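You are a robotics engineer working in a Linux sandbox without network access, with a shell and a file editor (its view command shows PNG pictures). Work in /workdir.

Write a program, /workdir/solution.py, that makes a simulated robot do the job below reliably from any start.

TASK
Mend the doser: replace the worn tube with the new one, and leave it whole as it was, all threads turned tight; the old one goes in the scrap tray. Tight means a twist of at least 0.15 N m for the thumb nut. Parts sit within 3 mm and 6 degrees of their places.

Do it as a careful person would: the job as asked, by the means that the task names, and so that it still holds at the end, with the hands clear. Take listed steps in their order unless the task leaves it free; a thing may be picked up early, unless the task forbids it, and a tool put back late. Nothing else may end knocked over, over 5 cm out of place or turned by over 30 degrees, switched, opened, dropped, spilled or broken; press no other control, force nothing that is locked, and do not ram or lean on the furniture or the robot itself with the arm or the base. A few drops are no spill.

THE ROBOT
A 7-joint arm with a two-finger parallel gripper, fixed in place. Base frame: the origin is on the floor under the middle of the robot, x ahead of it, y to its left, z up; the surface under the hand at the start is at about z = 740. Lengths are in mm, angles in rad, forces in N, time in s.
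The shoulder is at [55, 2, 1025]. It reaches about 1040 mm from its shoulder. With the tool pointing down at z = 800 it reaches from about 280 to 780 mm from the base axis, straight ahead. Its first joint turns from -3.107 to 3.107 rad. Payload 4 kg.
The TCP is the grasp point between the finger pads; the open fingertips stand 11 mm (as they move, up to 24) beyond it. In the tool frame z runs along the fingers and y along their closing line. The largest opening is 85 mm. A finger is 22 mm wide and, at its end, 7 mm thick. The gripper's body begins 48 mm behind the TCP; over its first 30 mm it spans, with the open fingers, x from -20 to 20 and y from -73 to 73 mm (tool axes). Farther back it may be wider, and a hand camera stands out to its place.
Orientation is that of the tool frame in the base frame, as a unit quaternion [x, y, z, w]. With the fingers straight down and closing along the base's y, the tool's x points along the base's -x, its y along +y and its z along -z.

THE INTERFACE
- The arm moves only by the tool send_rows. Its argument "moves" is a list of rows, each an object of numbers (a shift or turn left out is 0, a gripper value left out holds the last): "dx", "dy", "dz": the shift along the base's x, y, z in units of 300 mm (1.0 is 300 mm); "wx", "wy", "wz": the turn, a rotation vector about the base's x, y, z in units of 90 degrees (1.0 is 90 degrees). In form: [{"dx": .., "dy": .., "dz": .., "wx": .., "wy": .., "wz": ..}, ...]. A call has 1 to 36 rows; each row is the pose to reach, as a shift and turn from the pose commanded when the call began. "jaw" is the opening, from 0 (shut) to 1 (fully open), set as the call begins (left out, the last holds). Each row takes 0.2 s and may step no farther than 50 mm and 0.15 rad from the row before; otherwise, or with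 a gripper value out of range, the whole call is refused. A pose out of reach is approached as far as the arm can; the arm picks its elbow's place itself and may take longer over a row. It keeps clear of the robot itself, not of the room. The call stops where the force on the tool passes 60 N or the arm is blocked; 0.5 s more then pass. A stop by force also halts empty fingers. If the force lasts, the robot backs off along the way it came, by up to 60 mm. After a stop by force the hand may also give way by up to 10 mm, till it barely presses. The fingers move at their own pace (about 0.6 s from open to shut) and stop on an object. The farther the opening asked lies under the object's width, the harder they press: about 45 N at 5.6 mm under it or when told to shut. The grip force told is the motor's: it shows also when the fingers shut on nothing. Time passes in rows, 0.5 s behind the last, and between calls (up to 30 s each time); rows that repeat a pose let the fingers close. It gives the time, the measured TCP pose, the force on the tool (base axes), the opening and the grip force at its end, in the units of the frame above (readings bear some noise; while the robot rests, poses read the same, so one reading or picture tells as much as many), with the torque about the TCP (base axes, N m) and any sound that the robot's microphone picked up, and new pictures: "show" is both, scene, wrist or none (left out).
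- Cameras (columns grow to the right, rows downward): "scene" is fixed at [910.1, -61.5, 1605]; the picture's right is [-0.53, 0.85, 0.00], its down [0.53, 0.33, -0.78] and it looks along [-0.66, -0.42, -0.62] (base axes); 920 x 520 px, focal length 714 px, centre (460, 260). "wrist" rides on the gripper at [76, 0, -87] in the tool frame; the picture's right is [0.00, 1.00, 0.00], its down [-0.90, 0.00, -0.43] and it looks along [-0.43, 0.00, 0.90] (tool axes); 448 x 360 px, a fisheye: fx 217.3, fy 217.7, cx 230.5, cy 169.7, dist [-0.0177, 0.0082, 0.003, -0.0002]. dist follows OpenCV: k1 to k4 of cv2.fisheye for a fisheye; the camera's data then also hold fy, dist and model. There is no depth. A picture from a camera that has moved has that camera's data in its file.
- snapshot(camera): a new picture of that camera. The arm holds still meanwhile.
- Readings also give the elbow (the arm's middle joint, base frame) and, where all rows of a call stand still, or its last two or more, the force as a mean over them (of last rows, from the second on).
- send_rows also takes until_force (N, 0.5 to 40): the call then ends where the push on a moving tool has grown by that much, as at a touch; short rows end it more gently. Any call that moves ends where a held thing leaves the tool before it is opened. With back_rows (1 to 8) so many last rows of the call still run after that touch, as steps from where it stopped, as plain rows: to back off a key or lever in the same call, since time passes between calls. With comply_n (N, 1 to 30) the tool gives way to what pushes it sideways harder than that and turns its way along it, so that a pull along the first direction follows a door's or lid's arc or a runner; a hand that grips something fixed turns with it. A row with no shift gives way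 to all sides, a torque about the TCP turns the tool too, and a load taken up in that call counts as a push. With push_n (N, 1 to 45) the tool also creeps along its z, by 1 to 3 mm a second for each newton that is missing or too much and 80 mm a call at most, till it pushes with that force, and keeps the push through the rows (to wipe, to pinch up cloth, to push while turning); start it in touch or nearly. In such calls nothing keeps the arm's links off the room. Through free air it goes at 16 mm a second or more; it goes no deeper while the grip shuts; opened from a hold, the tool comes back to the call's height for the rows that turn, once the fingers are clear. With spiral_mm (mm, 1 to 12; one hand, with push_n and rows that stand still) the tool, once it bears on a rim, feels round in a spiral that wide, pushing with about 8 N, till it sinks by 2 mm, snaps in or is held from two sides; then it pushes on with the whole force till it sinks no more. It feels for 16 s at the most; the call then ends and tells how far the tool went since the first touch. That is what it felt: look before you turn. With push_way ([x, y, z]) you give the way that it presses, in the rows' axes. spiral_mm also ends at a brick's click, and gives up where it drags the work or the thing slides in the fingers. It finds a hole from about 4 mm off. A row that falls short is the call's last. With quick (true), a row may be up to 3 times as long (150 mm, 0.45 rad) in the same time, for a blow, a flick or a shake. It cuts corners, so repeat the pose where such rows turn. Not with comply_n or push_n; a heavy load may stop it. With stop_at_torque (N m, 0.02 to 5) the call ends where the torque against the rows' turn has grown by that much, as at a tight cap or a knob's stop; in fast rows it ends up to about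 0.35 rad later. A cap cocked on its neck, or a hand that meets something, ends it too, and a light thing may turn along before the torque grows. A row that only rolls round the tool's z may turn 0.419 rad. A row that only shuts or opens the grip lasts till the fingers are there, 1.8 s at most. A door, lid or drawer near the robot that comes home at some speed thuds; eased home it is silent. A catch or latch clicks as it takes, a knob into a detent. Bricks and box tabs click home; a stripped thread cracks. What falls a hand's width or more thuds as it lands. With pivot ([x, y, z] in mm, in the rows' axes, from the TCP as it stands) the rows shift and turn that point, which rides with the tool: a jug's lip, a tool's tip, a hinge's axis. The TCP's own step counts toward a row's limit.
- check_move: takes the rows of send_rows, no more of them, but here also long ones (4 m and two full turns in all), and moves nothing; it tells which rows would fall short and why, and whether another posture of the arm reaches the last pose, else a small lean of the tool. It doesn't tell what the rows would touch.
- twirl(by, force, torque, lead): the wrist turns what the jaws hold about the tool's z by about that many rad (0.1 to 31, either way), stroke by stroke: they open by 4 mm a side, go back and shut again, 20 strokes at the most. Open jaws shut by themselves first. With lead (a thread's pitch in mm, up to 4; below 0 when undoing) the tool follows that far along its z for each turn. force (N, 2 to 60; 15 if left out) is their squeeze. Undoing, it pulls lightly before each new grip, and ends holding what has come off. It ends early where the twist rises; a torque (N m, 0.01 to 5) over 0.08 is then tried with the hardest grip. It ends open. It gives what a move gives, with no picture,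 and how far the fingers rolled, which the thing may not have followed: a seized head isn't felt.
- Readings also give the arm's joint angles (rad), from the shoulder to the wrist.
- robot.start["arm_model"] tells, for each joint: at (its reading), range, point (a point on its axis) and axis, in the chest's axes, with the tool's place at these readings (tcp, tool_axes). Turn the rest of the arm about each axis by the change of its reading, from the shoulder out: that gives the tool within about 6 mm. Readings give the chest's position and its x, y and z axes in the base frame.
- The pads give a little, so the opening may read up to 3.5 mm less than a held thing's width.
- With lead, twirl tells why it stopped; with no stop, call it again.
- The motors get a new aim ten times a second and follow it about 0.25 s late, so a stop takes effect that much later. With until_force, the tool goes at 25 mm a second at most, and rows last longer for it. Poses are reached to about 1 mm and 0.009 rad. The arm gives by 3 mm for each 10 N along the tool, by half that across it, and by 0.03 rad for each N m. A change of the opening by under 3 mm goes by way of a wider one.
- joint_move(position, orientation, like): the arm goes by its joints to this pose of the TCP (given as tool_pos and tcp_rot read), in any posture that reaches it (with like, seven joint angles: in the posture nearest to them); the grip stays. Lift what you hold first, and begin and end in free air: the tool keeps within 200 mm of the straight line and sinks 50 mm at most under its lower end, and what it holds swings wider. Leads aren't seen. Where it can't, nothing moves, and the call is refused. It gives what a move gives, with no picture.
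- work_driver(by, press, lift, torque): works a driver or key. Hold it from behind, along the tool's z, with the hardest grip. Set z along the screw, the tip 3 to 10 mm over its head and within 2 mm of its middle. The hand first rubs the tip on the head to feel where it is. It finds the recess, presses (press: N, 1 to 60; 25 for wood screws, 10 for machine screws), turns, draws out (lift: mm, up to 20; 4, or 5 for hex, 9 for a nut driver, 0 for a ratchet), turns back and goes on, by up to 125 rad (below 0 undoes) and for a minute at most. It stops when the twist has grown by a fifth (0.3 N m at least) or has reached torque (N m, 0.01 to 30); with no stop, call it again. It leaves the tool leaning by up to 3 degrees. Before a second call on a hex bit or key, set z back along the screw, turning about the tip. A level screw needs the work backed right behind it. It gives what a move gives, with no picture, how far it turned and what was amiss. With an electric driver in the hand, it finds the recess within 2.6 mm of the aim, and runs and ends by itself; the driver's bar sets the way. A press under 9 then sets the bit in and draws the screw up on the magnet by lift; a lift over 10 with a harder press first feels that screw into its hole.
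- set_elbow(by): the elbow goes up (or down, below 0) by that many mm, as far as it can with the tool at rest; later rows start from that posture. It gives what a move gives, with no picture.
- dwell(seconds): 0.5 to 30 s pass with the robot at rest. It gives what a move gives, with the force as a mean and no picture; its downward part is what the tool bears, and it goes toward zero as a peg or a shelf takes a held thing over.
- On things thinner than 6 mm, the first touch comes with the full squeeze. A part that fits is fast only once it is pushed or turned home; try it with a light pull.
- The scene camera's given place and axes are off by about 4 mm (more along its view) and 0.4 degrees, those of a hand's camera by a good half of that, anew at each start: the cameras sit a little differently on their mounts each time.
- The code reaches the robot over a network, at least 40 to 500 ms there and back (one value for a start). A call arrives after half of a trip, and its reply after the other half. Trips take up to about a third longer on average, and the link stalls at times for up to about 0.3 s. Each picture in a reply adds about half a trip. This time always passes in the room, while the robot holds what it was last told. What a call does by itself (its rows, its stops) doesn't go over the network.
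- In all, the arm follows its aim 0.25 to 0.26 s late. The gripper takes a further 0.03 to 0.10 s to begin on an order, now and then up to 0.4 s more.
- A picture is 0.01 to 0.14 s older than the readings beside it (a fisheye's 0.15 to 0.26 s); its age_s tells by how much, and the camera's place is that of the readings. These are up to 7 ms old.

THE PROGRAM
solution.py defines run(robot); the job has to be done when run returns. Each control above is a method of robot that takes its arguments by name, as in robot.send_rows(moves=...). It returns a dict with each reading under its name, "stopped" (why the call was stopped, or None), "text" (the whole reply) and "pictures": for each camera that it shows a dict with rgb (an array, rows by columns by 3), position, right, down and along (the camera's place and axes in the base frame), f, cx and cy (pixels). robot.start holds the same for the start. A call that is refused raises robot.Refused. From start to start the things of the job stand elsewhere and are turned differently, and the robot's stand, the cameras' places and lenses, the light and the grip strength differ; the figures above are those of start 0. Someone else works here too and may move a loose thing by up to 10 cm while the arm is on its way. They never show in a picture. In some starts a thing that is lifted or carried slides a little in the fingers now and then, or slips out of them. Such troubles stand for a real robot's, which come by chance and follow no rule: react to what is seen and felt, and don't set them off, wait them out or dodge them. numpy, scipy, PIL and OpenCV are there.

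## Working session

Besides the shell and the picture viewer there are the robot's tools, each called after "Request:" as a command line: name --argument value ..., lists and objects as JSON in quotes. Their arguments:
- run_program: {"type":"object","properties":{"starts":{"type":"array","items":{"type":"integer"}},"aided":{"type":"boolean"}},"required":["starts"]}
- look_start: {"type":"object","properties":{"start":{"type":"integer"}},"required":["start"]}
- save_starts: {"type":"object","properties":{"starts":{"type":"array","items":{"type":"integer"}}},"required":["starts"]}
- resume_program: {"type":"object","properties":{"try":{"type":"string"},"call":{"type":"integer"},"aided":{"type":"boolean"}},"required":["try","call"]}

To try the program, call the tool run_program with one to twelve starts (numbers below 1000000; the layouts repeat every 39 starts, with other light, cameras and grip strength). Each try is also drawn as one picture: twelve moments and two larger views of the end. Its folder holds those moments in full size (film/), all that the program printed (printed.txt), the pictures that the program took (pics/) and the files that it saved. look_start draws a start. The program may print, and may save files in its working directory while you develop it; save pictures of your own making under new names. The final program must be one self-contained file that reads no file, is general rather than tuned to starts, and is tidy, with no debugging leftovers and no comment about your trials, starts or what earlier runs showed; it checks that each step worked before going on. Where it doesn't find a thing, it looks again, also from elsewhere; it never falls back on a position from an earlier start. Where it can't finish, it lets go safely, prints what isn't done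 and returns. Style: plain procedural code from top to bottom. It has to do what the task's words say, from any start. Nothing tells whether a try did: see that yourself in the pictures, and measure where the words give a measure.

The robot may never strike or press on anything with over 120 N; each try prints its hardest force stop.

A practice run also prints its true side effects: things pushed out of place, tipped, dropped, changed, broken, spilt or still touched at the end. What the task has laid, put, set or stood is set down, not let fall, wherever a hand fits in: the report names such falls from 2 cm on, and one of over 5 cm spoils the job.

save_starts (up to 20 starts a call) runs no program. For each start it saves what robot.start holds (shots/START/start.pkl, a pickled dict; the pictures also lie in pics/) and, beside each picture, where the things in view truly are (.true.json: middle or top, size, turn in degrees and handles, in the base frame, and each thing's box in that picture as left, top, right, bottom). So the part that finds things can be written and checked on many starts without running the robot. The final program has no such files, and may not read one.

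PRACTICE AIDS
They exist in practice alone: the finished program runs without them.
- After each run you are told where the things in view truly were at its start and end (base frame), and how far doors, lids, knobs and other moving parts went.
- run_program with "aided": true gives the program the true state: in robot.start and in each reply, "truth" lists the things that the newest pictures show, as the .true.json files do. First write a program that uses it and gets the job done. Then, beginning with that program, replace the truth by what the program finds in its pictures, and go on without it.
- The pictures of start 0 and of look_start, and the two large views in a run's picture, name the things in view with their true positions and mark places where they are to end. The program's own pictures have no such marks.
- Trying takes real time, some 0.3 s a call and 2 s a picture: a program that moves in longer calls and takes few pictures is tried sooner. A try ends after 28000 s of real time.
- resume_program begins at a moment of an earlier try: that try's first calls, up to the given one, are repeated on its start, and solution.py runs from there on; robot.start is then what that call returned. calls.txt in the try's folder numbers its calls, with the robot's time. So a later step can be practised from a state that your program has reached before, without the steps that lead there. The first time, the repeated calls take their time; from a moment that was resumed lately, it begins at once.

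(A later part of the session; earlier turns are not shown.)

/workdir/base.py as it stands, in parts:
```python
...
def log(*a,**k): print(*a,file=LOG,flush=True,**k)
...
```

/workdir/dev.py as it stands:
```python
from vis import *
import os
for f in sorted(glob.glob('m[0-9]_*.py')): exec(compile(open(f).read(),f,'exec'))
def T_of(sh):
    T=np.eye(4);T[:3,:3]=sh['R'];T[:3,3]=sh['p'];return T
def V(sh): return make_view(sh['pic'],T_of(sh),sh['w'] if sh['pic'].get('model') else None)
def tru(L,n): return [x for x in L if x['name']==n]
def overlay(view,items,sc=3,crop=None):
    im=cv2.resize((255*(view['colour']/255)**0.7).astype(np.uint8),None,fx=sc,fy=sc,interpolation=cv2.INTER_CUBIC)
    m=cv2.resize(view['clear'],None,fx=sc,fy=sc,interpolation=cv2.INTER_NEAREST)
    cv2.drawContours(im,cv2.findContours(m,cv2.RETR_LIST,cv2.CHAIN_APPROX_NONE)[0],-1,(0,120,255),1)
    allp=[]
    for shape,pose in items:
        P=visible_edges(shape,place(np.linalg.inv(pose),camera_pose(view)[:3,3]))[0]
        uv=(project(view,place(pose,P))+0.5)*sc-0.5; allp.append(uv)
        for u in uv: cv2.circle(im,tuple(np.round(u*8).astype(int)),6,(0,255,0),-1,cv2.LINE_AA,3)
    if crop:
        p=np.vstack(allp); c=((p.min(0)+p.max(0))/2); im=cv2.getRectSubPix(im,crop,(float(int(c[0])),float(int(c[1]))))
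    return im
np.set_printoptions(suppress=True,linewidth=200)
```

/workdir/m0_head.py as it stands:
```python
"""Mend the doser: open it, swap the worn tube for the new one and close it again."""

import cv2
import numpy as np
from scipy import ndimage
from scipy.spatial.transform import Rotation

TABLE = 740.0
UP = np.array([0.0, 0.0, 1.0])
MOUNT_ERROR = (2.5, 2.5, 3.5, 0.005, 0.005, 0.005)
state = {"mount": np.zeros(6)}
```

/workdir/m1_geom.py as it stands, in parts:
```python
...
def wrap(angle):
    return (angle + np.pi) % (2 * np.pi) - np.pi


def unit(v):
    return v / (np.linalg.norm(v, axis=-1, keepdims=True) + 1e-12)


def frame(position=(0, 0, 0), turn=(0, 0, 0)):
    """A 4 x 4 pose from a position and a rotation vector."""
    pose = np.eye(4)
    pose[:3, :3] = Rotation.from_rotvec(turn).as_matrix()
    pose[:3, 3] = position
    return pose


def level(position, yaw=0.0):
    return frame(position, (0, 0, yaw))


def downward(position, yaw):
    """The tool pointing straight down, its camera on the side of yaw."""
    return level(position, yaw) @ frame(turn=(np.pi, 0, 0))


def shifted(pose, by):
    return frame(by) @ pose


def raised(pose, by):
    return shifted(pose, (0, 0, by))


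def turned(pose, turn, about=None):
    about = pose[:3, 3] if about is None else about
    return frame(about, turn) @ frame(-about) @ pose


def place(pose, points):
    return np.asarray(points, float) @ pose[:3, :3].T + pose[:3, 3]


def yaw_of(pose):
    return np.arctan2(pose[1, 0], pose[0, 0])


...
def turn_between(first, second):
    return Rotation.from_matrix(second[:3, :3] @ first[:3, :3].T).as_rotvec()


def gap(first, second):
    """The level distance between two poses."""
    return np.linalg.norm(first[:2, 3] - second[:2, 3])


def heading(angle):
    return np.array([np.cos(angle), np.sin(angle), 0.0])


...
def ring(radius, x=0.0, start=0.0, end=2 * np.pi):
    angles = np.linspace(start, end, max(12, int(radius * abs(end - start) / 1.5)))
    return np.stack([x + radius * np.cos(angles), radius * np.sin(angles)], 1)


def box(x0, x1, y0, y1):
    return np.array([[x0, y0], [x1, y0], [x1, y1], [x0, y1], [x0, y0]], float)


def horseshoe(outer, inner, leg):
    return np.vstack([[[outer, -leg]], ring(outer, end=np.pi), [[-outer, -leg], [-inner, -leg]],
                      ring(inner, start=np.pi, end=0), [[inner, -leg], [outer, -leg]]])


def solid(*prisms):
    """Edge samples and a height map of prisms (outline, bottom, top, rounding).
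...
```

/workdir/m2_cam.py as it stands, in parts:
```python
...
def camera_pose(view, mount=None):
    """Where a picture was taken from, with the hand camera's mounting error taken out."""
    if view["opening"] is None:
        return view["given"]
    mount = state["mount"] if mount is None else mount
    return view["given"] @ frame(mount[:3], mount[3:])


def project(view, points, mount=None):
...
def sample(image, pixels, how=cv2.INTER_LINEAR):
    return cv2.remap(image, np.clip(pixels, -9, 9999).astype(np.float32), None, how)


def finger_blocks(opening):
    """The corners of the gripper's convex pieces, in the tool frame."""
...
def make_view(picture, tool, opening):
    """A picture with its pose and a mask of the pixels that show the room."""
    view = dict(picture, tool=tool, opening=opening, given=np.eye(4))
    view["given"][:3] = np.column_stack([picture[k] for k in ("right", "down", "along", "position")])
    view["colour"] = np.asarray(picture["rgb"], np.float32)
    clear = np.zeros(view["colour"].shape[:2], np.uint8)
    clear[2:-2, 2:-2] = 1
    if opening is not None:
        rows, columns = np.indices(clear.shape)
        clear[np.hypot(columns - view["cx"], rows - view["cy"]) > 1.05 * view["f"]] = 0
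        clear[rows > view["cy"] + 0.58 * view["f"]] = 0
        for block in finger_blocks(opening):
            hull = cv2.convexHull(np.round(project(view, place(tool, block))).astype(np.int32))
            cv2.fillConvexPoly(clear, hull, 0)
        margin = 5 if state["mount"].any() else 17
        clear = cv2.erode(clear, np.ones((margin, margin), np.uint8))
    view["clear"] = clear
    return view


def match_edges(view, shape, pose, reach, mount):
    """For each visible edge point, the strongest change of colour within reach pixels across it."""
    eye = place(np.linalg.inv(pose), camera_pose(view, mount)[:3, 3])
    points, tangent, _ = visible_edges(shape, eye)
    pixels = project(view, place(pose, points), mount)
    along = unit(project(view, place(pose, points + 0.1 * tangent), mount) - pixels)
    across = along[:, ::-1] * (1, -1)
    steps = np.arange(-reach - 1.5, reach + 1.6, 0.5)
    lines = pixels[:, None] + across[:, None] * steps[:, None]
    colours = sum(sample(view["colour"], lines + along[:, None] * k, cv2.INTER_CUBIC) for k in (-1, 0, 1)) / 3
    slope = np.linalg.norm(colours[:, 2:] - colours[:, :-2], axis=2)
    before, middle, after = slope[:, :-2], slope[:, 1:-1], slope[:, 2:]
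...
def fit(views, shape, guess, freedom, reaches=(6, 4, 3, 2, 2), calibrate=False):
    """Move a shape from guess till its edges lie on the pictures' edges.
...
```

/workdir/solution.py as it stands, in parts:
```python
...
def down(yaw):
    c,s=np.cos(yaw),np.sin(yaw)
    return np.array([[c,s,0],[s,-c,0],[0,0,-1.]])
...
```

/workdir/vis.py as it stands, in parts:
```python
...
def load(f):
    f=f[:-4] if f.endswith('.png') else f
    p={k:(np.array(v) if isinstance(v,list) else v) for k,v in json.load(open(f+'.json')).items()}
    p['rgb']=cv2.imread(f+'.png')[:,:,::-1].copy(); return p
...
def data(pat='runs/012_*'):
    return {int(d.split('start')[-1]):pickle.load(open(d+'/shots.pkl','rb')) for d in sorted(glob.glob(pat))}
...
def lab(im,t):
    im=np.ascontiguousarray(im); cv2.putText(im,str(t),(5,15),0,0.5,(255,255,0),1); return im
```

View /workdir/v/a.png

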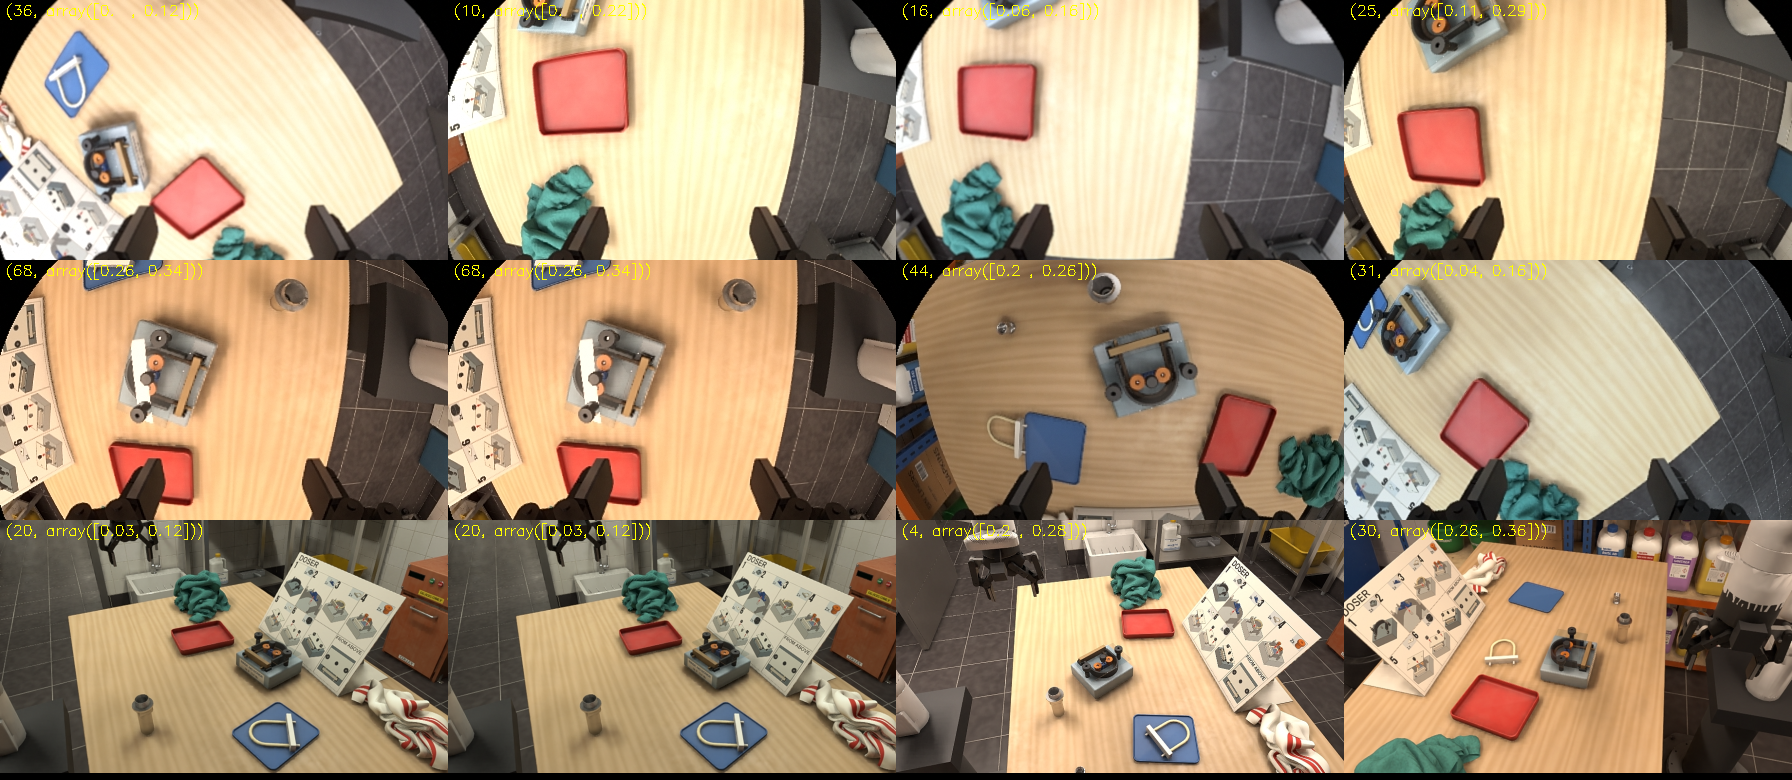

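```bash
cd /workdir; grep -o '"name": "scrap tray"[^}]*' shots/2/pics/000_scene.true.json; grep -o '"name": "doser leaflet"[^}]*' shots/22/pics/000_scene.true.json
cat >> m1_geom.py <<'E'
def moved(prisms, x=0.0, y=0.0, z=0.0):
    return [(outline + (x, y), bottom + z, top + z, rounding) for outline, bottom, top, rounding in prisms]


# A part's origin is the middle of its foot; the doser's is on the table under the rotor's shaft,
# with x through the studs and y towards the bend of the tube.
BODY = [(box(-71.6, 71.6, -73.4, 55.4), 4, 47.2, 2.5), (horseshoe(45.9, 41.7, 39.7), 51, 74, 0)]
NUT = [(ring(12.3), 6, 18, 0), (ring(3.5)[::-1], 18, 18, 0)]
ROLLER = [(ring(12.2), 17.5, 19.3, 0), (ring(3.3)[::-1], 19.3, 19.3, 0)]
KNOB = [(ring(9.6), 11, 23, 0)]
PLATE = [(box(-73, 73, -46, 46), 0, 4, 0)] + [(ring(3.5, x)[::-1], 2, 2, 0) for x in (60, -60)]
BRIDGE = [(box(-49, 49, -5.85, 5.85), 1, 22, 0)]
LOOP = moved([(horseshoe(35.4, 35.4, 51), 4.5, 4.5, 3.3)], y=58)
RIM = [(box(-74, 74, -94, 94), 21, 23, 0)]

SEATS = {"nut 1": (60, 0, 78), "nut 2": (-60, 0, 78), "cover": (0, 0, 74), "roller 1": (21, 0, 53),
         "roller 2": (-21, 0, 53), "worn tube": (0, -58, 50), "new tube": (0, -58, 50)}
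PRISMS = {"doser": BODY, "scrap tray": RIM, "nut 1": NUT, "nut 2": NUT, "cover": KNOB + PLATE, "roller 1": ROLLER,
          "roller 2": ROLLER, "worn tube": BRIDGE + LOOP, "new tube": BRIDGE + LOOP}
SHAPES = {name: solid(*prisms) for name, prisms in PRISMS.items()}


E
python3 - <<'E'
s=open('m2_cam.py').read()
s=s.replace('''    view["clear"] = clear
    return view
''','''    view["clear"] = clear
    smooth = cv2.GaussianBlur(view["colour"], (0, 0), 0.8) + 8
    red, green, blue = np.log(smooth).transpose(2, 0, 1)
    tone = np.dstack([red - green, green - blue, green])
    warm = (clear > 0) & (red > green) & (red - green < 0.4) & (red - blue > 0.12) & (green > np.log(80))
    view["tone"] = tone - (np.median(tone[warm], axis=0) if warm.sum() > 2000 else WOOD_TONE)
    return view


def tone_at(view, points):
    """Redness, yellowness and brightness at some points, as logs relative to the table's wood."""
    pixels = project(view, points)[None]
    seen = sample(view["clear"], pixels, cv2.INTER_NEAREST)[0] > 0
    return np.median(sample(view["tone"], pixels)[0][seen], axis=0) if seen.any() else np.full(3, np.nan)
''')
s+='''def level_grid(centre, radius, cell, height):
    steps = np.arange(-radius, radius + cell / 2, cell)
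    x, y = np.meshgrid(centre[0] + steps, centre[1] + steps)
    return np.dstack([x, y, np.full_like(x, height)])


def candidates(view, shape, centre, radius, yaws, count=4):
    """Level poses round centre at which the shape's upper edges agree best with the picture's edges."""
    cell = np.clip(np.linalg.norm(camera_pose(view)[:3, 3] - centre) / view["f"] * 1.5, 1.5, 3.0)
    samples = shape["samples"]
    half = int(np.hypot(samples[:, 0], samples[:, 1]).max() / cell) + 3
    layers = []
    for top in np.unique(samples[:, 5]):
        grid = level_grid(centre, radius + half * cell, cell, centre[2] + top)
        pixels = project(view, grid)
        flat = sample(view["colour"], pixels)
        dx, dy = cv2.Sobel(flat, -1, 1, 0, scale=1 / 8), cv2.Sobel(flat, -1, 0, 1, scale=1 / 8)
        tensor = cv2.GaussianBlur(np.dstack([(dx * dx - dy * dy).sum(2), 2 * (dx * dy).sum(2),
                                             (dx * dx + dy * dy).sum(2)]), (0, 0), 0.8)
        clear = sample(view["clear"], pixels, cv2.INTER_NEAREST)[..., None]
        layers.append((samples[samples[:, 5] == top], clear * tensor[..., :2] / (tensor[..., 2:] + 60)))
    best, best_yaw = -np.inf, 0.0
    for yaw in yaws:
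        score = 0
        for part, edges in layers:
            normal = (part[:, 2] + 1j * part[:, 3]) * np.exp(1j * yaw)
            point = ((part[:, 0] + 1j * part[:, 1]) * np.exp(1j * yaw) + normal * part[:, 6]) / cell
            template = np.zeros((2 * half + 1, 2 * half + 1, 2), np.float32)
            np.add.at(template, (np.round(point.imag + half).astype(int), np.round(point.real + half).astype(int)),
                      np.stack([(normal ** 2).real, (normal ** 2).imag], 1))
            score = score + cv2.matchTemplate(edges, template, cv2.TM_CCORR) / len(samples)
        best_yaw, best = np.where(score > best, yaw, best_yaw), np.maximum(best, score)
    rows, columns = np.nonzero((best == ndimage.maximum_filter(best, 9)) & (best > 0.1))
    order = np.argsort(-best[rows, columns])[:count]
    state["scores"] = best[rows, columns][order]  # DEV
    return [level((*grid[r + half, c + half, :2], centre[2]), best_yaw[r, c])
            for r, c in zip(rows[order], columns[order])]


'''
open('m2_cam.py','w').write(s)
s=open('m0_head.py').read()
s=s.replace('state =','WOOD_TONE = np.array([0.15, 0.25, 5.3], np.float32)\nstate =')
open('m0_head.py','w').write(s)
E
cat >> dev.py <<'E'
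def true_pose(L,name):
    n={'doser':'rotor','scrap tray':'scrap'}.get(name,name); x=tru(L,n)
    if not x: return None
    x=x[0]; c=x.get('centre',x.get('top')); a=np.radians(x['yaw'])
    if 'tube' in name: return level([*c[:2],c[2]-10.5],a)@frame((0,-40,0))
    return level([*c[:2],740],a)
SPOT={'doser':[[(x,y,50) for x in(-65,65) for y in(-65,-35,45)],[(x,y,74) for x,y in ring(44,end=np.pi)]],'new tube':[[(x,0,22) for x in range(-40,41,8)],[(x,y+58,6) for x,y in ring(35.4,end=np.pi)]],'scrap tray':[[(x,y,10) for x,y in ring(40)]]}
E
cat > t8.py <<'E'
from dev import *
import sys,time
def test(tag,v,L,c,rad,res):
    for name in('doser','new tube','scrap tray'):
        g=true_pose(L,name)
        if g is None: continue
        vis=(sample(v['clear'],project(v,place(g,SHAPES[name]['samples'][:,[0,1,5]]))[None],0)>0).mean()
        C=candidates(v,SHAPES[name],c,rad,np.radians(np.arange(0,180 if 'tray' in name else 360,5)))
        for k,(p,sc) in enumerate(zip(C,state['scores'])):
            q,sup=fit([v],SHAPES[name],p,(5,5,0,0,0,.1),(3,2,2))
            da=abs(wrap(yaw_of(q)-yaw_of(g))); da=min(da,np.pi-da) if 'tray' in name else da
            ok=gap(q,g)<25 and da<.2
            res.append((tag,name,k,ok,vis,sc,sup,gap(q,g),da,np.concatenate([tone_at(v,place(q,s)) for s in SPOT[name]])))
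res=[]
if sys.argv[1]=='0':
  for i in sorted(map(int,os.listdir('shots')))[:60]:
    s=pickle.load(open(f'shots/{i}/start.pkl','rb')); L=json.load(open(f'shots/{i}/pics/000_scene.true.json'))['things']
    v=make_view(s['pictures']['scene'],None,None); c=v['position']+v['along']*(740-v['position'][2])/v['along'][2]
    test(i,v,L,c,600,res)
else:
  for s,d in data().items():
    for k in(0,1,2,8,9):
        sh=d['shots'][k]; test((s,k),V(sh),sh['truth'],np.array([*sh['p'][:2],740]),400 if k<3 else 250,res)
pickle.dump(res,open(f'res{sys.argv[1]}.pkl','wb'))
for name in('doser','new tube','scrap tray'):
    R=[r for r in res if r[1]==name]
    tags={r[0] for r in R if r[4]>.8}; hit={r[0] for r in R if r[3]}
    print(name,len(tags),'missed',tags-hit,'not first',[r[0] for r in R if r[2]==0 and not r[3] and r[4]>.8])
    T=np.array([[*r[5:9],*r[9]] for r in R if r[3] and r[4]>.8 and r[2]==0]); F=np.array([[*r[5:9],*r[9]] for r in R if not r[3]])
    print(np.nanpercentile(T,[0,5,50,95,100],axis=0).round(2)); print('false',np.nanpercentile(F,[50,95,100],axis=0)[:,:2].round(2).tolist())
E
export OMP_NUM_THREADS=1; time (python3 t8.py 0 > o0.txt & python3 t8.py 1 > o1.txt; wait); cat o0.txt o1.txt
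```

```text
"name": "scrap tray", "centre": [395.0, -612.0, 752.0], "size": [150.0, 190.0, 25.0], "yaw": 179.0, "tilt": 0, "foot_top_z": [740.0, 765.0], "box": [370, 172, 481, 257]
"name": "doser leaflet", "centre": [283.0, 283.0, 873.0], "size": [420.0, 193.0, 265.0], "yaw": 135.0, "tilt": 0, "foot_top_z": [740.0, 1005.0], "box": [190, 103, 426, 347]
Still running in the background as job /tmp/bash_jobs.1000/9b4769dccc2a (pid 3041).
```

```bash
cd /workdir; cat o0.txt o1.txt; cat /tmp/bash_jobs.1000/9b4769dccc2a/stderr | tail -5
```

```text
doser 60 missed {39} not first [7, 10, 13, 19, 20, 21, 27, 38, 39, 42, 46, 51, 54, 58]
[[ 0.53  0.52  0.9   0.   -0.26 -0.31 -0.19 -0.22 -0.34 -1.04]
 [ 0.59  0.55  1.45  0.   -0.25 -0.3  -0.16 -0.19 -0.27 -0.93]
 [ 0.69  0.73  6.48  0.01 -0.23 -0.27 -0.05 -0.15 -0.22 -0.71]
 [ 0.77  0.81 13.84  0.03 -0.18 -0.23  0.06 -0.08 -0.13 -0.48]
 [ 0.78  0.82 16.63  0.05 -0.15 -0.17  0.08 -0.06 -0.09 -0.39]]
false [[0.53, 0.39], [0.71, 0.57], [0.77, 0.67]]
new tube 60 missed {36} not first [36]
[[ 0.74  0.74  0.66  0.   -0.25 -0.24  0.22 -0.19 -0.16  0.13]
 [ 0.78  0.77  1.99  0.   -0.18 -0.23  0.24 -0.15 -0.14  0.16]
 [ 0.86  0.97  8.38  0.01 -0.14 -0.2   0.33 -0.11 -0.05  0.25]
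 [ 0.92  0.99 17.27  0.02 -0.12 -0.17  0.39 -0.08 -0.03  0.32]
 [ 0.94  0.99 21.24  0.04 -0.09 -0.15  0.42 -0.06  0.03  0.36]]
false [[0.55, 0.43], [0.62, 0.57], [0.65, 0.62]]
scrap tray 60 missed set() not first [8, 27]
[[ 0.81  0.5   1.75  0.    0.56 -0.19 -0.77]
 [ 0.82  0.52  2.67  0.    0.59 -0.18 -0.76]
 [ 0.85  0.83  7.63  0.    0.65 -0.15 -0.63]
 [ 0.87  0.93 16.29  0.01  0.76 -0.11 -0.5 ]
 [ 0.88  0.94 24.33  0.05  0.79 -0.03 -0.47]]
false [[0.62, 0.6], [0.8, 0.85], [0.86, 1.0]]
doser 47 missed {(20, 0)} not first [(20, 0), (9, 0)]
[[ 0.52  0.45  0.4   0.   -0.27 -0.29 -0.13 -0.2  -0.26 -1.06]
 [ 0.57  0.5   0.81  0.   -0.26 -0.28 -0.11 -0.2  -0.26 -0.94]
 [ 0.7   0.68  2.4   0.01 -0.24 -0.27 -0.01 -0.18 -0.24 -0.73]
 [ 0.75  0.78  5.1   0.02 -0.2  -0.24  0.04 -0.12 -0.2  -0.25]
 [ 0.78  0.84  6.66  0.03 -0.17 -0.23  0.07 -0.08 -0.18  0.08]]
false [[0.46, 0.32], [0.6, 0.45], [0.73, 0.55]]
new tube 34 missed {(122, 8), (53, 8)} not first [(122, 8), (53, 8)]
[[ 0.71  0.32  0.29  0.   -0.19 -0.26  0.11 -0.17 -0.15  0.03]
 [ 0.74  0.43  0.62  0.   -0.17 -0.25  0.19 -0.16 -0.15  0.05]
 [ 0.87  0.91  3.13  0.   -0.15 -0.21  0.27 -0.12 -0.06  0.15]
 [ 0.93  0.99  6.95  0.02 -0.11 -0.18  0.38 -0.05 -0.02  0.32]
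 [ 0.93  1.    7.23  0.02 -0.08 -0.17  0.4  -0.04  0.02  0.32]]
false [[0.52, 0.42], [0.61, 0.57], [0.67, 0.66]]
scrap tray 23 missed set() not first []
[[ 0.75  0.66  0.45  0.    0.56 -0.16 -0.72]
 [ 0.77  0.67  0.62  0.    0.58 -0.16 -0.67]
 [ 0.85  0.9   2.84  0.    0.65 -0.14 -0.58]
 [ 0.87  0.94  6.24  0.01  0.69 -0.12 -0.53]
 [ 0.89  0.96 10.08  0.01  0.7  -0.12 -0.51]]
false [[0.45, 0.51], [0.54, 0.72], [0.64, 1.0]]

real	13m41.094s
user	17m22.983s
sys	0m2.563s
```

```bash
cd /workdir
cat > m0_head.py <<'E'
"""Mend the doser: open it, swap the worn tube for the new one and close it again.

Lengths are in mm, angles in rad, and poses are 4 x 4 matrices in the base frame.
"""

import cv2
import numpy as np
from scipy import ndimage
from scipy.spatial.transform import Rotation

TABLE = 740.0
CARRY = TABLE + 110                # a foot or fingertip at this height clears all but the leaflet
LOOKOUT = TABLE + 300              # the hand at this height clears the leaflet too
TIGHT = 0.25                       # N m, safely over the twist that the task asks for
MOUNT_ERROR = (2.5, 2.5, 3.5, 0.005, 0.005, 0.005)
WOOD_TONE = np.array([0.15, 0.25, 5.3], np.float32)
UP = np.array([0.0, 0.0, 1.0])

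state = {"mount": np.zeros(6)}


E
python3 - <<'E'
s=open('m1_geom.py').read()
i=s.index('RIM = ')
s=s[:i]+'''RIM = [(box(-74, 74, -94, 94), 22, 24, 0)]
POSTS = [(ring(7, x), 51, 74, 0) for x in (60, -60)]

# Bounds on redness, yellowness and brightness, relative to the table's wood.
BLACK = ((-0.45, -0.55, -3.0), (0.06, 0.0, -0.3))
GREY = ((-0.37, -0.45, -0.6), (-0.09, -0.1, 0.25))
WHITE = ((-0.32, -0.38, -0.15), (-0.03, -0.07, 0.9))
BROWN = ((-0.12, -0.08, -1.2), (0.2, 0.35, 0.05))
ORANGE = ((0.06, 0.0, -1.2), (0.9, 1.3, 0.35))
RED = ((0.3, -0.4, -1.3), (1.3, 0.05, -0.1))

# For each kind of thing: its shape, some points of known colour, and for the parts the width between the
# fingers, the opening to approach with, the TCP's height over the foot and the depth of the seat.
KINDS = {
    "doser": {"prisms": BODY + POSTS, "colour": GREY,
              "spots": [(x, y, 50) for x in (-64, 64) for y in (-65, -35, 30, 45)]},
    "tray": {"prisms": RIM, "colour": RED, "spots": [(x, y, 10) for x, y in ring(45)]},
    "nut": {"prisms": NUT, "colour": BLACK, "spots": [(x, y, 18) for x, y in ring(8)],
            "width": 25, "opening": 40, "hold": 27.5, "depth": 10},
    "roller": {"prisms": ROLLER, "colour": ORANGE, "spots": [(x, y, 19) for x, y in ring(8)],
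               "width": 25, "opening": 31.5, "hold": 33, "depth": 18},
    "cover": {"prisms": KNOB + PLATE, "colour": BLACK, "spots": [(x, y, 23) for x, y in ring(5)],
              "width": 20, "opening": 40, "hold": 31.5, "depth": 14},
    "tube": {"prisms": BRIDGE + LOOP, "colour": WHITE, "spots": [(x, 0, 22) for x in range(-40, 41, 8)],
             "width": 12, "opening": 28, "hold": 29.5, "depth": 24},
}
THINGS = {
    "doser": dict(KINDS["doser"], kind="doser"),
    "scrap tray": dict(KINDS["tray"], kind="tray"),
    "first nut": dict(KINDS["nut"], kind="nut", seat=(60, 0, 78)),
    "second nut": dict(KINDS["nut"], kind="nut", seat=(-60, 0, 78)),
    "cover": dict(KINDS["cover"], kind="cover", seat=(0, 0, 74)),
    "first roller": dict(KINDS["roller"], kind="roller", seat=(21, 0, 53)),
    "second roller": dict(KINDS["roller"], kind="roller", seat=(-21, 0, 53)),
    "worn tube": dict(KINDS["tube"], kind="tube", seat=(0, -58, 50), colour=BROWN),
    "new tube": dict(KINDS["tube"], kind="tube", seat=(0, -58, 50)),
}
NUTS, ROLLERS = ("first nut", "second nut"), ("first roller", "second roller")
ROUND = NUTS + ROLLERS


def shape_of(name):
    """A thing's shape; the doser's includes the opaque parts that are on it now."""
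    prisms = list(THINGS[name]["prisms"])
    if name == "doser":
        for part in sorted(state["fitted"]):
            prisms += moved(KNOB if part == "cover" else THINGS[part]["prisms"], *THINGS[part]["seat"])
    return solid(*prisms)


'''
open('m1_geom.py','w').write(s)
E
cat > m3_arm.py <<'E'
# ---------------------------------------------------------------- the arm


def note(reply, in_step=False):
    """Keep a reply's readings. Unless the arm is known to be in step, its aim is taken from them."""
    state["reading"] = reply
    state["tool"] = frame(reply["tool_pos"], Rotation.from_quat(reply["tcp_rot"]).as_rotvec())
    if not in_step:
        state["aim"], state["steps"] = state["tool"], 1
    return reply


def opening():
    return state["reading"]["gripper_width"]


def follow(poses, **options):
    """Send the tool through poses, one row each. Tells whether it went all the way."""
    for first in range(0, len(poses), 36):
        aim, chunk = state["aim"], poses[first:first + 36]
        rows = [dict(zip(("dx", "dy", "dz", "wx", "wy", "wz"),
                         map(float, [*(pose - aim)[:3, 3] / 300, *turn_between(aim, pose) / (np.pi / 2)])))
                for pose in chunk]
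        reply = state["robot"].send_rows(moves=rows, **options)
        note(reply, in_step=not reply["stopped"])
        if reply["stopped"]:
            return False
        state["aim"] = chunk[-1]
    aim, tool = state["aim"], state["tool"]
    if "jaw" not in options and np.linalg.norm((tool - aim)[:3, 3]) < 4:
        state["steps"] = min(state["steps"] + 1, 4)
        state["aim"] = between(aim, tool, 1 / state["steps"])
    return True


def between(first, second, share):
    return shifted(turned(first, turn_between(first, second) * share), (second - first)[:3, 3] * share)


def line(start, goal, step):
    count = int(np.ceil(max(np.linalg.norm((goal - start)[:3, 3]) / step,
                            np.linalg.norm(turn_between(start, goal)) / 0.12, 1)))
    return [between(start, goal, k / count) for k in range(1, count + 1)]


def slide(goal, step=20, rest=0, **options):
    return follow(line(state["aim"], goal, step) + [goal] * rest, **options)


def set_jaw(width):
    follow([state["aim"]], jaw=width / 85)


def bearing(point):
    return np.arctan2(point[1] - state["shoulder"][1], point[0] - state["shoulder"][0])


def wrist_turn(pose):
    """About the last joint's angle at this tool pose."""
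    return wrap(yaw_of(pose) - bearing(pose[:3, 3]))


def overreach(pose):
    return np.linalg.norm(place(pose, (0, 0, -state["hand"])) - state["shoulder"]) - state["span"]


def reachable(pose, slack=3.0):
    """The pose, leant outward about the fingertips as far as it takes to come within reach."""
    axis, tips = np.cross(heading(bearing(pose[:3, 3])), UP), place(pose, (0, 0, 20))
    for lean in np.arange(0, 1.0, 0.002):
        leant = turned(pose, axis * lean, tips)
        if overreach(leant) < -slack:
            break
    return leant


def untilted(pose):
    """Split a tool pose into its yaw and its lean from straight down."""
    axis = np.cross(-UP, pose[:3, 2])
    lean = unit(axis) * np.arctan2(np.linalg.norm(axis), -pose[2, 2])
    return yaw_of(turned(pose, -lean)), lean


def swing(start, goal):
    """Poses from start to goal that turn the wrist the way its range allows."""
    (yaw, lean), (goal_yaw, goal_lean) = untilted(start), untilted(goal)
    here, there = bearing(start[:3, 3]), bearing(goal[:3, 3])
    joint = state["reading"]["joint angles"][6]
    turn = wrap(goal_yaw - there) - joint - wrap(yaw - here - joint) + wrap(there - here)
    shift = (goal - start)[:3, 3]
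    count = int(np.ceil(max(np.linalg.norm(shift) / 35, (abs(turn) + np.linalg.norm(goal_lean - lean)) / 0.13, 1)))
    return [turned(downward(start[:3, 3] + shift * s, yaw + turn * s), lean + (goal_lean - lean) * s)
            for s in np.arange(1, count + 1) / count]


def lowest(tool):
    """The height of the lowest point of the fingers, and of what they hold, at a tool pose."""
    points = np.vstack(finger_blocks(opening())[:2])
    if state["held"]:
        outline = np.vstack([prism[0] for prism in THINGS[state["held"]]["prisms"]])
        points = np.vstack([points, place(state["grip"], np.pad(outline, ((0, 0), (0, 1))))])
    return place(tool, points)[:, 2].min()


def travel(goal, height=CARRY):
    """Go up, across and down to goal, and come to rest there."""
    aim = state["aim"]
    start, end = (reachable(raised(pose, max(0, height - lowest(pose)))) for pose in (aim, goal))
    goal = reachable(goal)
    arrived = follow(line(aim, start, 25) + swing(start, end) + line(end, goal, 25) + [goal])
    if not arrived and not state["held"]:
        raise RuntimeError("the arm was stopped on its way: " + state["reading"]["stopped"])
    return arrived


def settle(goal):
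    """Slide to goal and work off the arm's scatter."""
    slide(goal, step=8, rest=1)
    for _ in range(4):
        miss = (place(goal, (0, 0, 25)) - place(state["tool"], (0, 0, 25))) * (1, 1, 0)
        if np.linalg.norm(miss) < 0.45:
            break
        slide(shifted(state["aim"], 0.7 * miss))


def lower(height, step, force=3):
    """Go straight down to a height. Tells whether something was touched on the way."""
    return not slide(raised(state["aim"], height - state["aim"][2, 3]), step, until_force=force)


def raise_elbow():
    """Get above everything and bring the arm into its plain elbow-up posture."""
    slide(raised(state["aim"], LOOKOUT + 60 - state["aim"][2, 3]), step=35)
    joints, position = state["reading"]["joint angles"], state["aim"][:3, 3]
    if abs(joints[2]) > 0.3:
        turn = np.clip(joints[6], -1.75, 1.75)
        goal = downward(position, bearing(position) + turn)
        try:
            note(state["robot"].joint_move(position=position.tolist(),
                                           orientation=Rotation.from_matrix(goal[:3, :3]).as_quat().tolist(),
                                           like=[float(bearing(position)), 0.2, 0, 1.5, 0, 1.45, float(turn)]))
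        except state["robot"].Refused:
            print("The arm keeps the posture that it started in.")


E
cat > m4_find.py <<'E'
# ---------------------------------------------------------------- finding things


def look(camera="wrist"):
    picture = state["robot"].snapshot(camera=camera)["pictures"][camera]
    return make_view(picture, state["tool"], opening() if camera == "wrist" else None)


def has_colour(view, name, pose):
    low, high = THINGS[name]["colour"]
    tone = tone_at(view, place(pose, THINGS[name]["spots"]))
    return np.all((tone > low) & (tone < high))


def confirm(views, name, guess, freedom=None):
    """The thing's pose close to guess and the share of its edges that show; no share if its colour is wrong."""
    if freedom is None:
        freedom = (4, 4, 0, 0, 0, 0 if name in ROUND else 0.08)
    pose, share = fit(views, shape_of(name), guess, freedom, (5, 3, 2, 2))
    trace_fit(views, name, guess, pose, share)  # DEV
    return pose, share * any(has_colour(view, name, pose) for view in views)


def search(view, name, centre, radius):
    """The pose of a thing that stands within radius of centre, or None."""
    half_turn = THINGS[name]["kind"] in ("tray", "cover")
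    yaws = [0.0] if name in ROUND else np.radians(np.arange(0, 180 if half_turn else 360, 6))
    others = [pose for other, pose in state["poses"].items() if other != name and other in ROUND + ("cover",)]
    found = [confirm([view], name, guess) for guess in candidates(view, shape_of(name), centre, radius, yaws, 12)
             if has_colour(view, name, guess) and (name not in ROUND or all(gap(guess, o) > 15 for o in others))]
    pose, share = max(found, key=lambda result: result[1], default=(None, 0))
    if share < (0.45 if name in ("doser", "cover", "scrap tray") else 0.66):
        return None
    if half_turn and name in state["poses"] and pose[:3, 0] @ state["poses"][name][:3, 0] < 0:
        pose = turned(pose, UP * np.pi)
    return pose


def on_table(point):
    return np.array([point[0], point[1], TABLE])


def scene_middle(view):
    return view["position"] + view["along"] * (TABLE - view["position"][2]) / view["along"][2]


def survey(point):
    """Three pictures from high above a point, with the hand camera turned to all sides."""
    out = bearing(point)
    distance = np.clip(np.linalg.norm((point - state["shoulder"])[:2]), 380, 570)
    position = on_table(state["shoulder"]) + heading(out) * distance + UP * (LOOKOUT - TABLE)
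    side = 1.75 if state["reading"]["joint angles"][6] > 0 else -1.75
    views = []
    for turn in (side, 0, -side):
        travel(downward(position, out + turn), LOOKOUT - 20)
        views.append(look())
    return views


def search_table(name):
    """Look for a thing on the whole table: with the scene camera, then with the hand from several places."""
    scene = look("scene")
    middle = scene_middle(scene)
    pose = search(scene, name, middle, 600)
    aside = np.cross(UP, heading(bearing(middle)))
    for shift in (0, 280, -280):
        if pose is None:
            set_jaw(85)
            for view in survey(middle + aside * shift) + [look("scene")]:
                pose = search(view, name, middle + aside * shift, 550) if pose is None else pose
    if pose is None:
        raise RuntimeError(f"the {name} is nowhere to be seen")
    return pose


def calibrate():
    """Find the doser, and with it the hand camera's true mount, from all round. Gives the pictures."""
    doser = search_table("doser")
    for _ in range(3):
        high = survey(doser[:3, 3])
        found = [pose for view in high[::-1] if (pose := search(view, "doser", doser[:3, 3], 140)) is not None]
        if not found:
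            doser = search_table("doser")
            continue
        doser, near = found[0], []
        side = 1.75 if state["reading"]["joint angles"][6] > 0 else -1.75
        for turn, height in ((side, 135), (0, 135), (-side, 135)):
            travel(downward(doser[:3, 3] + UP * height, bearing(doser[:3, 3]) + turn))
            near.append(look())
        shape = shape_of("doser")
        doser, _ = fit(high + near, shape, doser, (5, 5, 0, 0, 0, 0.1), (10, 8, 6, 4, 3, 2, 2), calibrate=True)
        shares = [fit([view], shape, doser, (0.1, 0.1, 0, 0, 0, 0), (2,))[1] for view in high + near]
        log("calibrated", state["mount"].round(4), np.round(shares, 2))  # DEV
        if min(shares[3:]) > 0.5 and np.median(shares[:3]) > 0.4:
            state["poses"]["doser"] = doser
            return high + near
        state["mount"] = np.zeros(6)
    raise RuntimeError("the pictures of the doser do not agree")


def see(view, name):
    """Update a thing's pose from a picture; it may have been moved. Tells whether it shows."""
    known = state["poses"][name]
    pose, share = confirm([view], name, known)
    if share < (0.55 if name in ("doser", "cover", "scrap tray") else 0.7):
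        pose = search(view, name, known[:3, 3], 150)
    if pose is not None:
        state["poses"][name] = pose
    return pose is not None


def seat_of(name):
    return state["poses"]["doser"] @ frame(THINGS[name]["seat"])


def map_table(views):
    """Keep, for a grid round the doser, the distance to the nearest place that is not bare table."""
    centre = state["poses"]["doser"][:3, 3]
    blocked = False
    for height in (0, 30, 60, 95):
        grid = level_grid(centre, 480, 6, TABLE + height)
        bare, other = 0, 0
        for view in views:
            red, yellow, bright = view["tone"].transpose(2, 0, 1)
            wood = (np.abs(red) < 0.1) & (np.abs(yellow) < 0.13) & (red + yellow > -0.15) & (bright > -0.6)
            seen = sample(view["clear"] * (1 + wood.astype(np.uint8)), project(view, grid), cv2.INTER_NEAREST)
            bare, other = bare + (seen == 2), other + (seen == 1)
        blocked |= (bare <= other) if height == 0 else (other >= 2) & (bare == 0)
    state["grid"] = grid[..., :2]
    state["room"] = ndimage.distance_transform_edt(np.pad(~blocked, 1))[1:-1, 1:-1] * 6


def footprint(name, pose):
    """The middle and radius of a circle round a thing."""
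    outline = np.vstack([prism[0] for prism in THINGS[name]["prisms"]])
    middle, radius = cv2.minEnclosingCircle(outline.astype(np.float32))
    return place(pose, (*middle, 0))[:2], radius


def free_spot(name):
    """A bare place near the doser, with room for a part and for the hand."""
    grid, doser = state["grid"], state["poses"]["doser"][:2, 3]
    size = footprint(name, np.eye(4))[1]
    spare = state["room"] - max(size + 10, 62)
    circles = [footprint(other, pose) for other, pose in state["poses"].items() if other != name]
    for middle, radius in circles + state["taken"]:
        spare = np.minimum(spare, np.linalg.norm(grid - middle, axis=2) - radius - size - 20)
    spare = np.minimum(spare, np.linalg.norm(grid - doser, axis=2) - 140)
    distance = np.linalg.norm(grid - state["shoulder"][:2], axis=2)
    spare[(distance < 340) | (distance > state["span"] - 50)] = -np.inf
    for share in np.linspace(0.4, 1, 13):
        passed = (grid - doser) * share
        cells = np.round(passed / 6).astype(int) + len(grid) // 2
        spare -= 10 * ((state["room"][cells[..., 1], cells[..., 0]] == 0) & (np.linalg.norm(passed, axis=2) > 130))
    merit = np.minimum(spare, 25) + 3 * np.minimum(spare, 0) - 0.15 * np.linalg.norm(grid - doser, axis=2)
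    best = np.unravel_index(np.argmax(merit), merit.shape)
    log("spot", name, grid[best].round(), "spare", round(spare[best]))  # DEV
    if spare[best] < -20:
        raise RuntimeError(f"there is no room to put the {name} down")
    return on_table(grid[best])


E
cat > build.sh <<'E'
#!/bin/bash
cd /workdir
if [ "$1" = final ]; then cat m[0-9]_*.py | grep -v '# DEV$' > solution.py
else cat m[0-9]_*.py x_dev.py $2 > solution.py; fi
python3 -c "import ast;ast.parse(open('solution.py').read())" && wc -l solution.py
E
chmod +x build.sh
cat >> dev.py <<'E'
def log(*a,**k): pass
def trace_fit(*a): pass
ALL={'first nut','second nut','cover','first roller','second roller','worn tube'}
state.update(fitted=set(ALL),poses={},taken=[],shoulder=np.array([60,0,1024.7]),span=735.,hand=309.5,held=None)
E
cat > t9.py <<'E'
from dev import *
D=data(); ims=[]; E=[]
for s,d in D.items():
    state['mount']=np.zeros(6); state['poses']={}
    L=d['start']['truth']; g=true_pose(L,'doser')
    vs=[V(d['shots'][k]) for k in (0,1,2,4,5,6)]
    f=[search(v,'doser',g[:3,3]+(20,20,0),60) for v in vs[2::-1]]
    shape=shape_of('doser')
    p,_=fit(vs,shape,[x for x in f if x is not None][0],(5,5,0,0,0,.1),(10,8,6,4,3,2,2),True)
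    sh=[fit([v],shape,p,(.1,.1,0,0,0,0),(2,))[1] for v in vs]
    e=[]
    for k in(4,5,6,8):
        v=V(d['shots'][k]); q,_=confirm([v],'doser',p); e.append([*((q-p)[:3,3]@v['tool'][:3,:2]),np.degrees(wrap(yaw_of(q)-yaw_of(p)))])
    E+=e
    print(s,[x is not None for x in f],(p-g)[:2,3].round(1),np.round(sh,2))
    state['poses']={'doser':p,'new tube':true_pose(L,'new tube')}; map_table(vs)
    im=np.dstack([np.clip(state['room']*2+60*(state['room']>0),0,255)]*3).astype(np.uint8); im=cv2.resize(im,None,fx=2,fy=2,interpolation=0)
    px=lambda x:tuple(np.round((np.array(x[:2])-p[:2,3])/3+161).astype(int))
    for n in ('cover','first nut','second nut','first roller','second roller','new tube'):
        try: x=free_spot(n)
        except RuntimeError as e: print(e); continue
        state['poses'][n]=level(x); cv2.circle(im,px(x),int(footprint(n,np.eye(4))[1]/3),(0,255,0) if n!='new tube' else (0,200,255),1)
    for x in L+d['shots'][1]['truth']+d['shots'][0]['truth']:
        if x['name'] in('pump barrel','pump spring'): cv2.circle(im,px(x['centre']),int(x['size'][0]/6),(255,0,0),1)
    ims.append(lab(im,s))
print(np.mean(E,0),np.std(E,0))
grid(ims,6)
E
time python3 t9.py
```

```text
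122 [True, True, True] [-0.7  0. ] [0.8  0.79 0.74 0.68 0.73 0.77]
17 [True, True, True] [-0.8  0.9] [0.67 0.64 0.8  0.75 0.7  0.71]
20 [True, True, True] [ 0.8 -0.5] [0.74 0.72 0.8  0.72 0.72 0.72]
23 [True, True, True] [ 0.6 -0. ] [0.76 0.72 0.7  0.68 0.69 0.78]
37 [True, True, True] [1.1 1.2] [0.79 0.72 0.77 0.77 0.72 0.72]
47 [True, True, True] [ 0.4 -0.5] [0.76 0.71 0.79 0.74 0.68 0.68]
53 [True, True, True] [ 0.  -0.6] [0.77 0.66 0.66 0.74 0.69 0.72]
61 [True, True, True] [0.4 0.9] [0.78 0.65 0.8  0.74 0.76 0.73]
71 [True, True, True] [0.5 0.2] [0.82 0.69 0.81 0.74 0.74 0.76]
there is no room to put the new tube down
72 [True, True, True] [0.6 0.8] [0.77 0.71 0.79 0.76 0.75 0.73]
89 [True, True, True] [ 0.6 -0.4] [0.65 0.74 0.84 0.72 0.72 0.65]
9 [True, True, True] [-1.1 -0.4] [0.61 0.66 0.86 0.75 0.68 0.7 ]
[-0.01105638 -0.00608832  0.01404997] [0.11797393 0.11852886 0.07892314]
real	0m43.986s
user	0m43.745s
sys	0m0.264s
```

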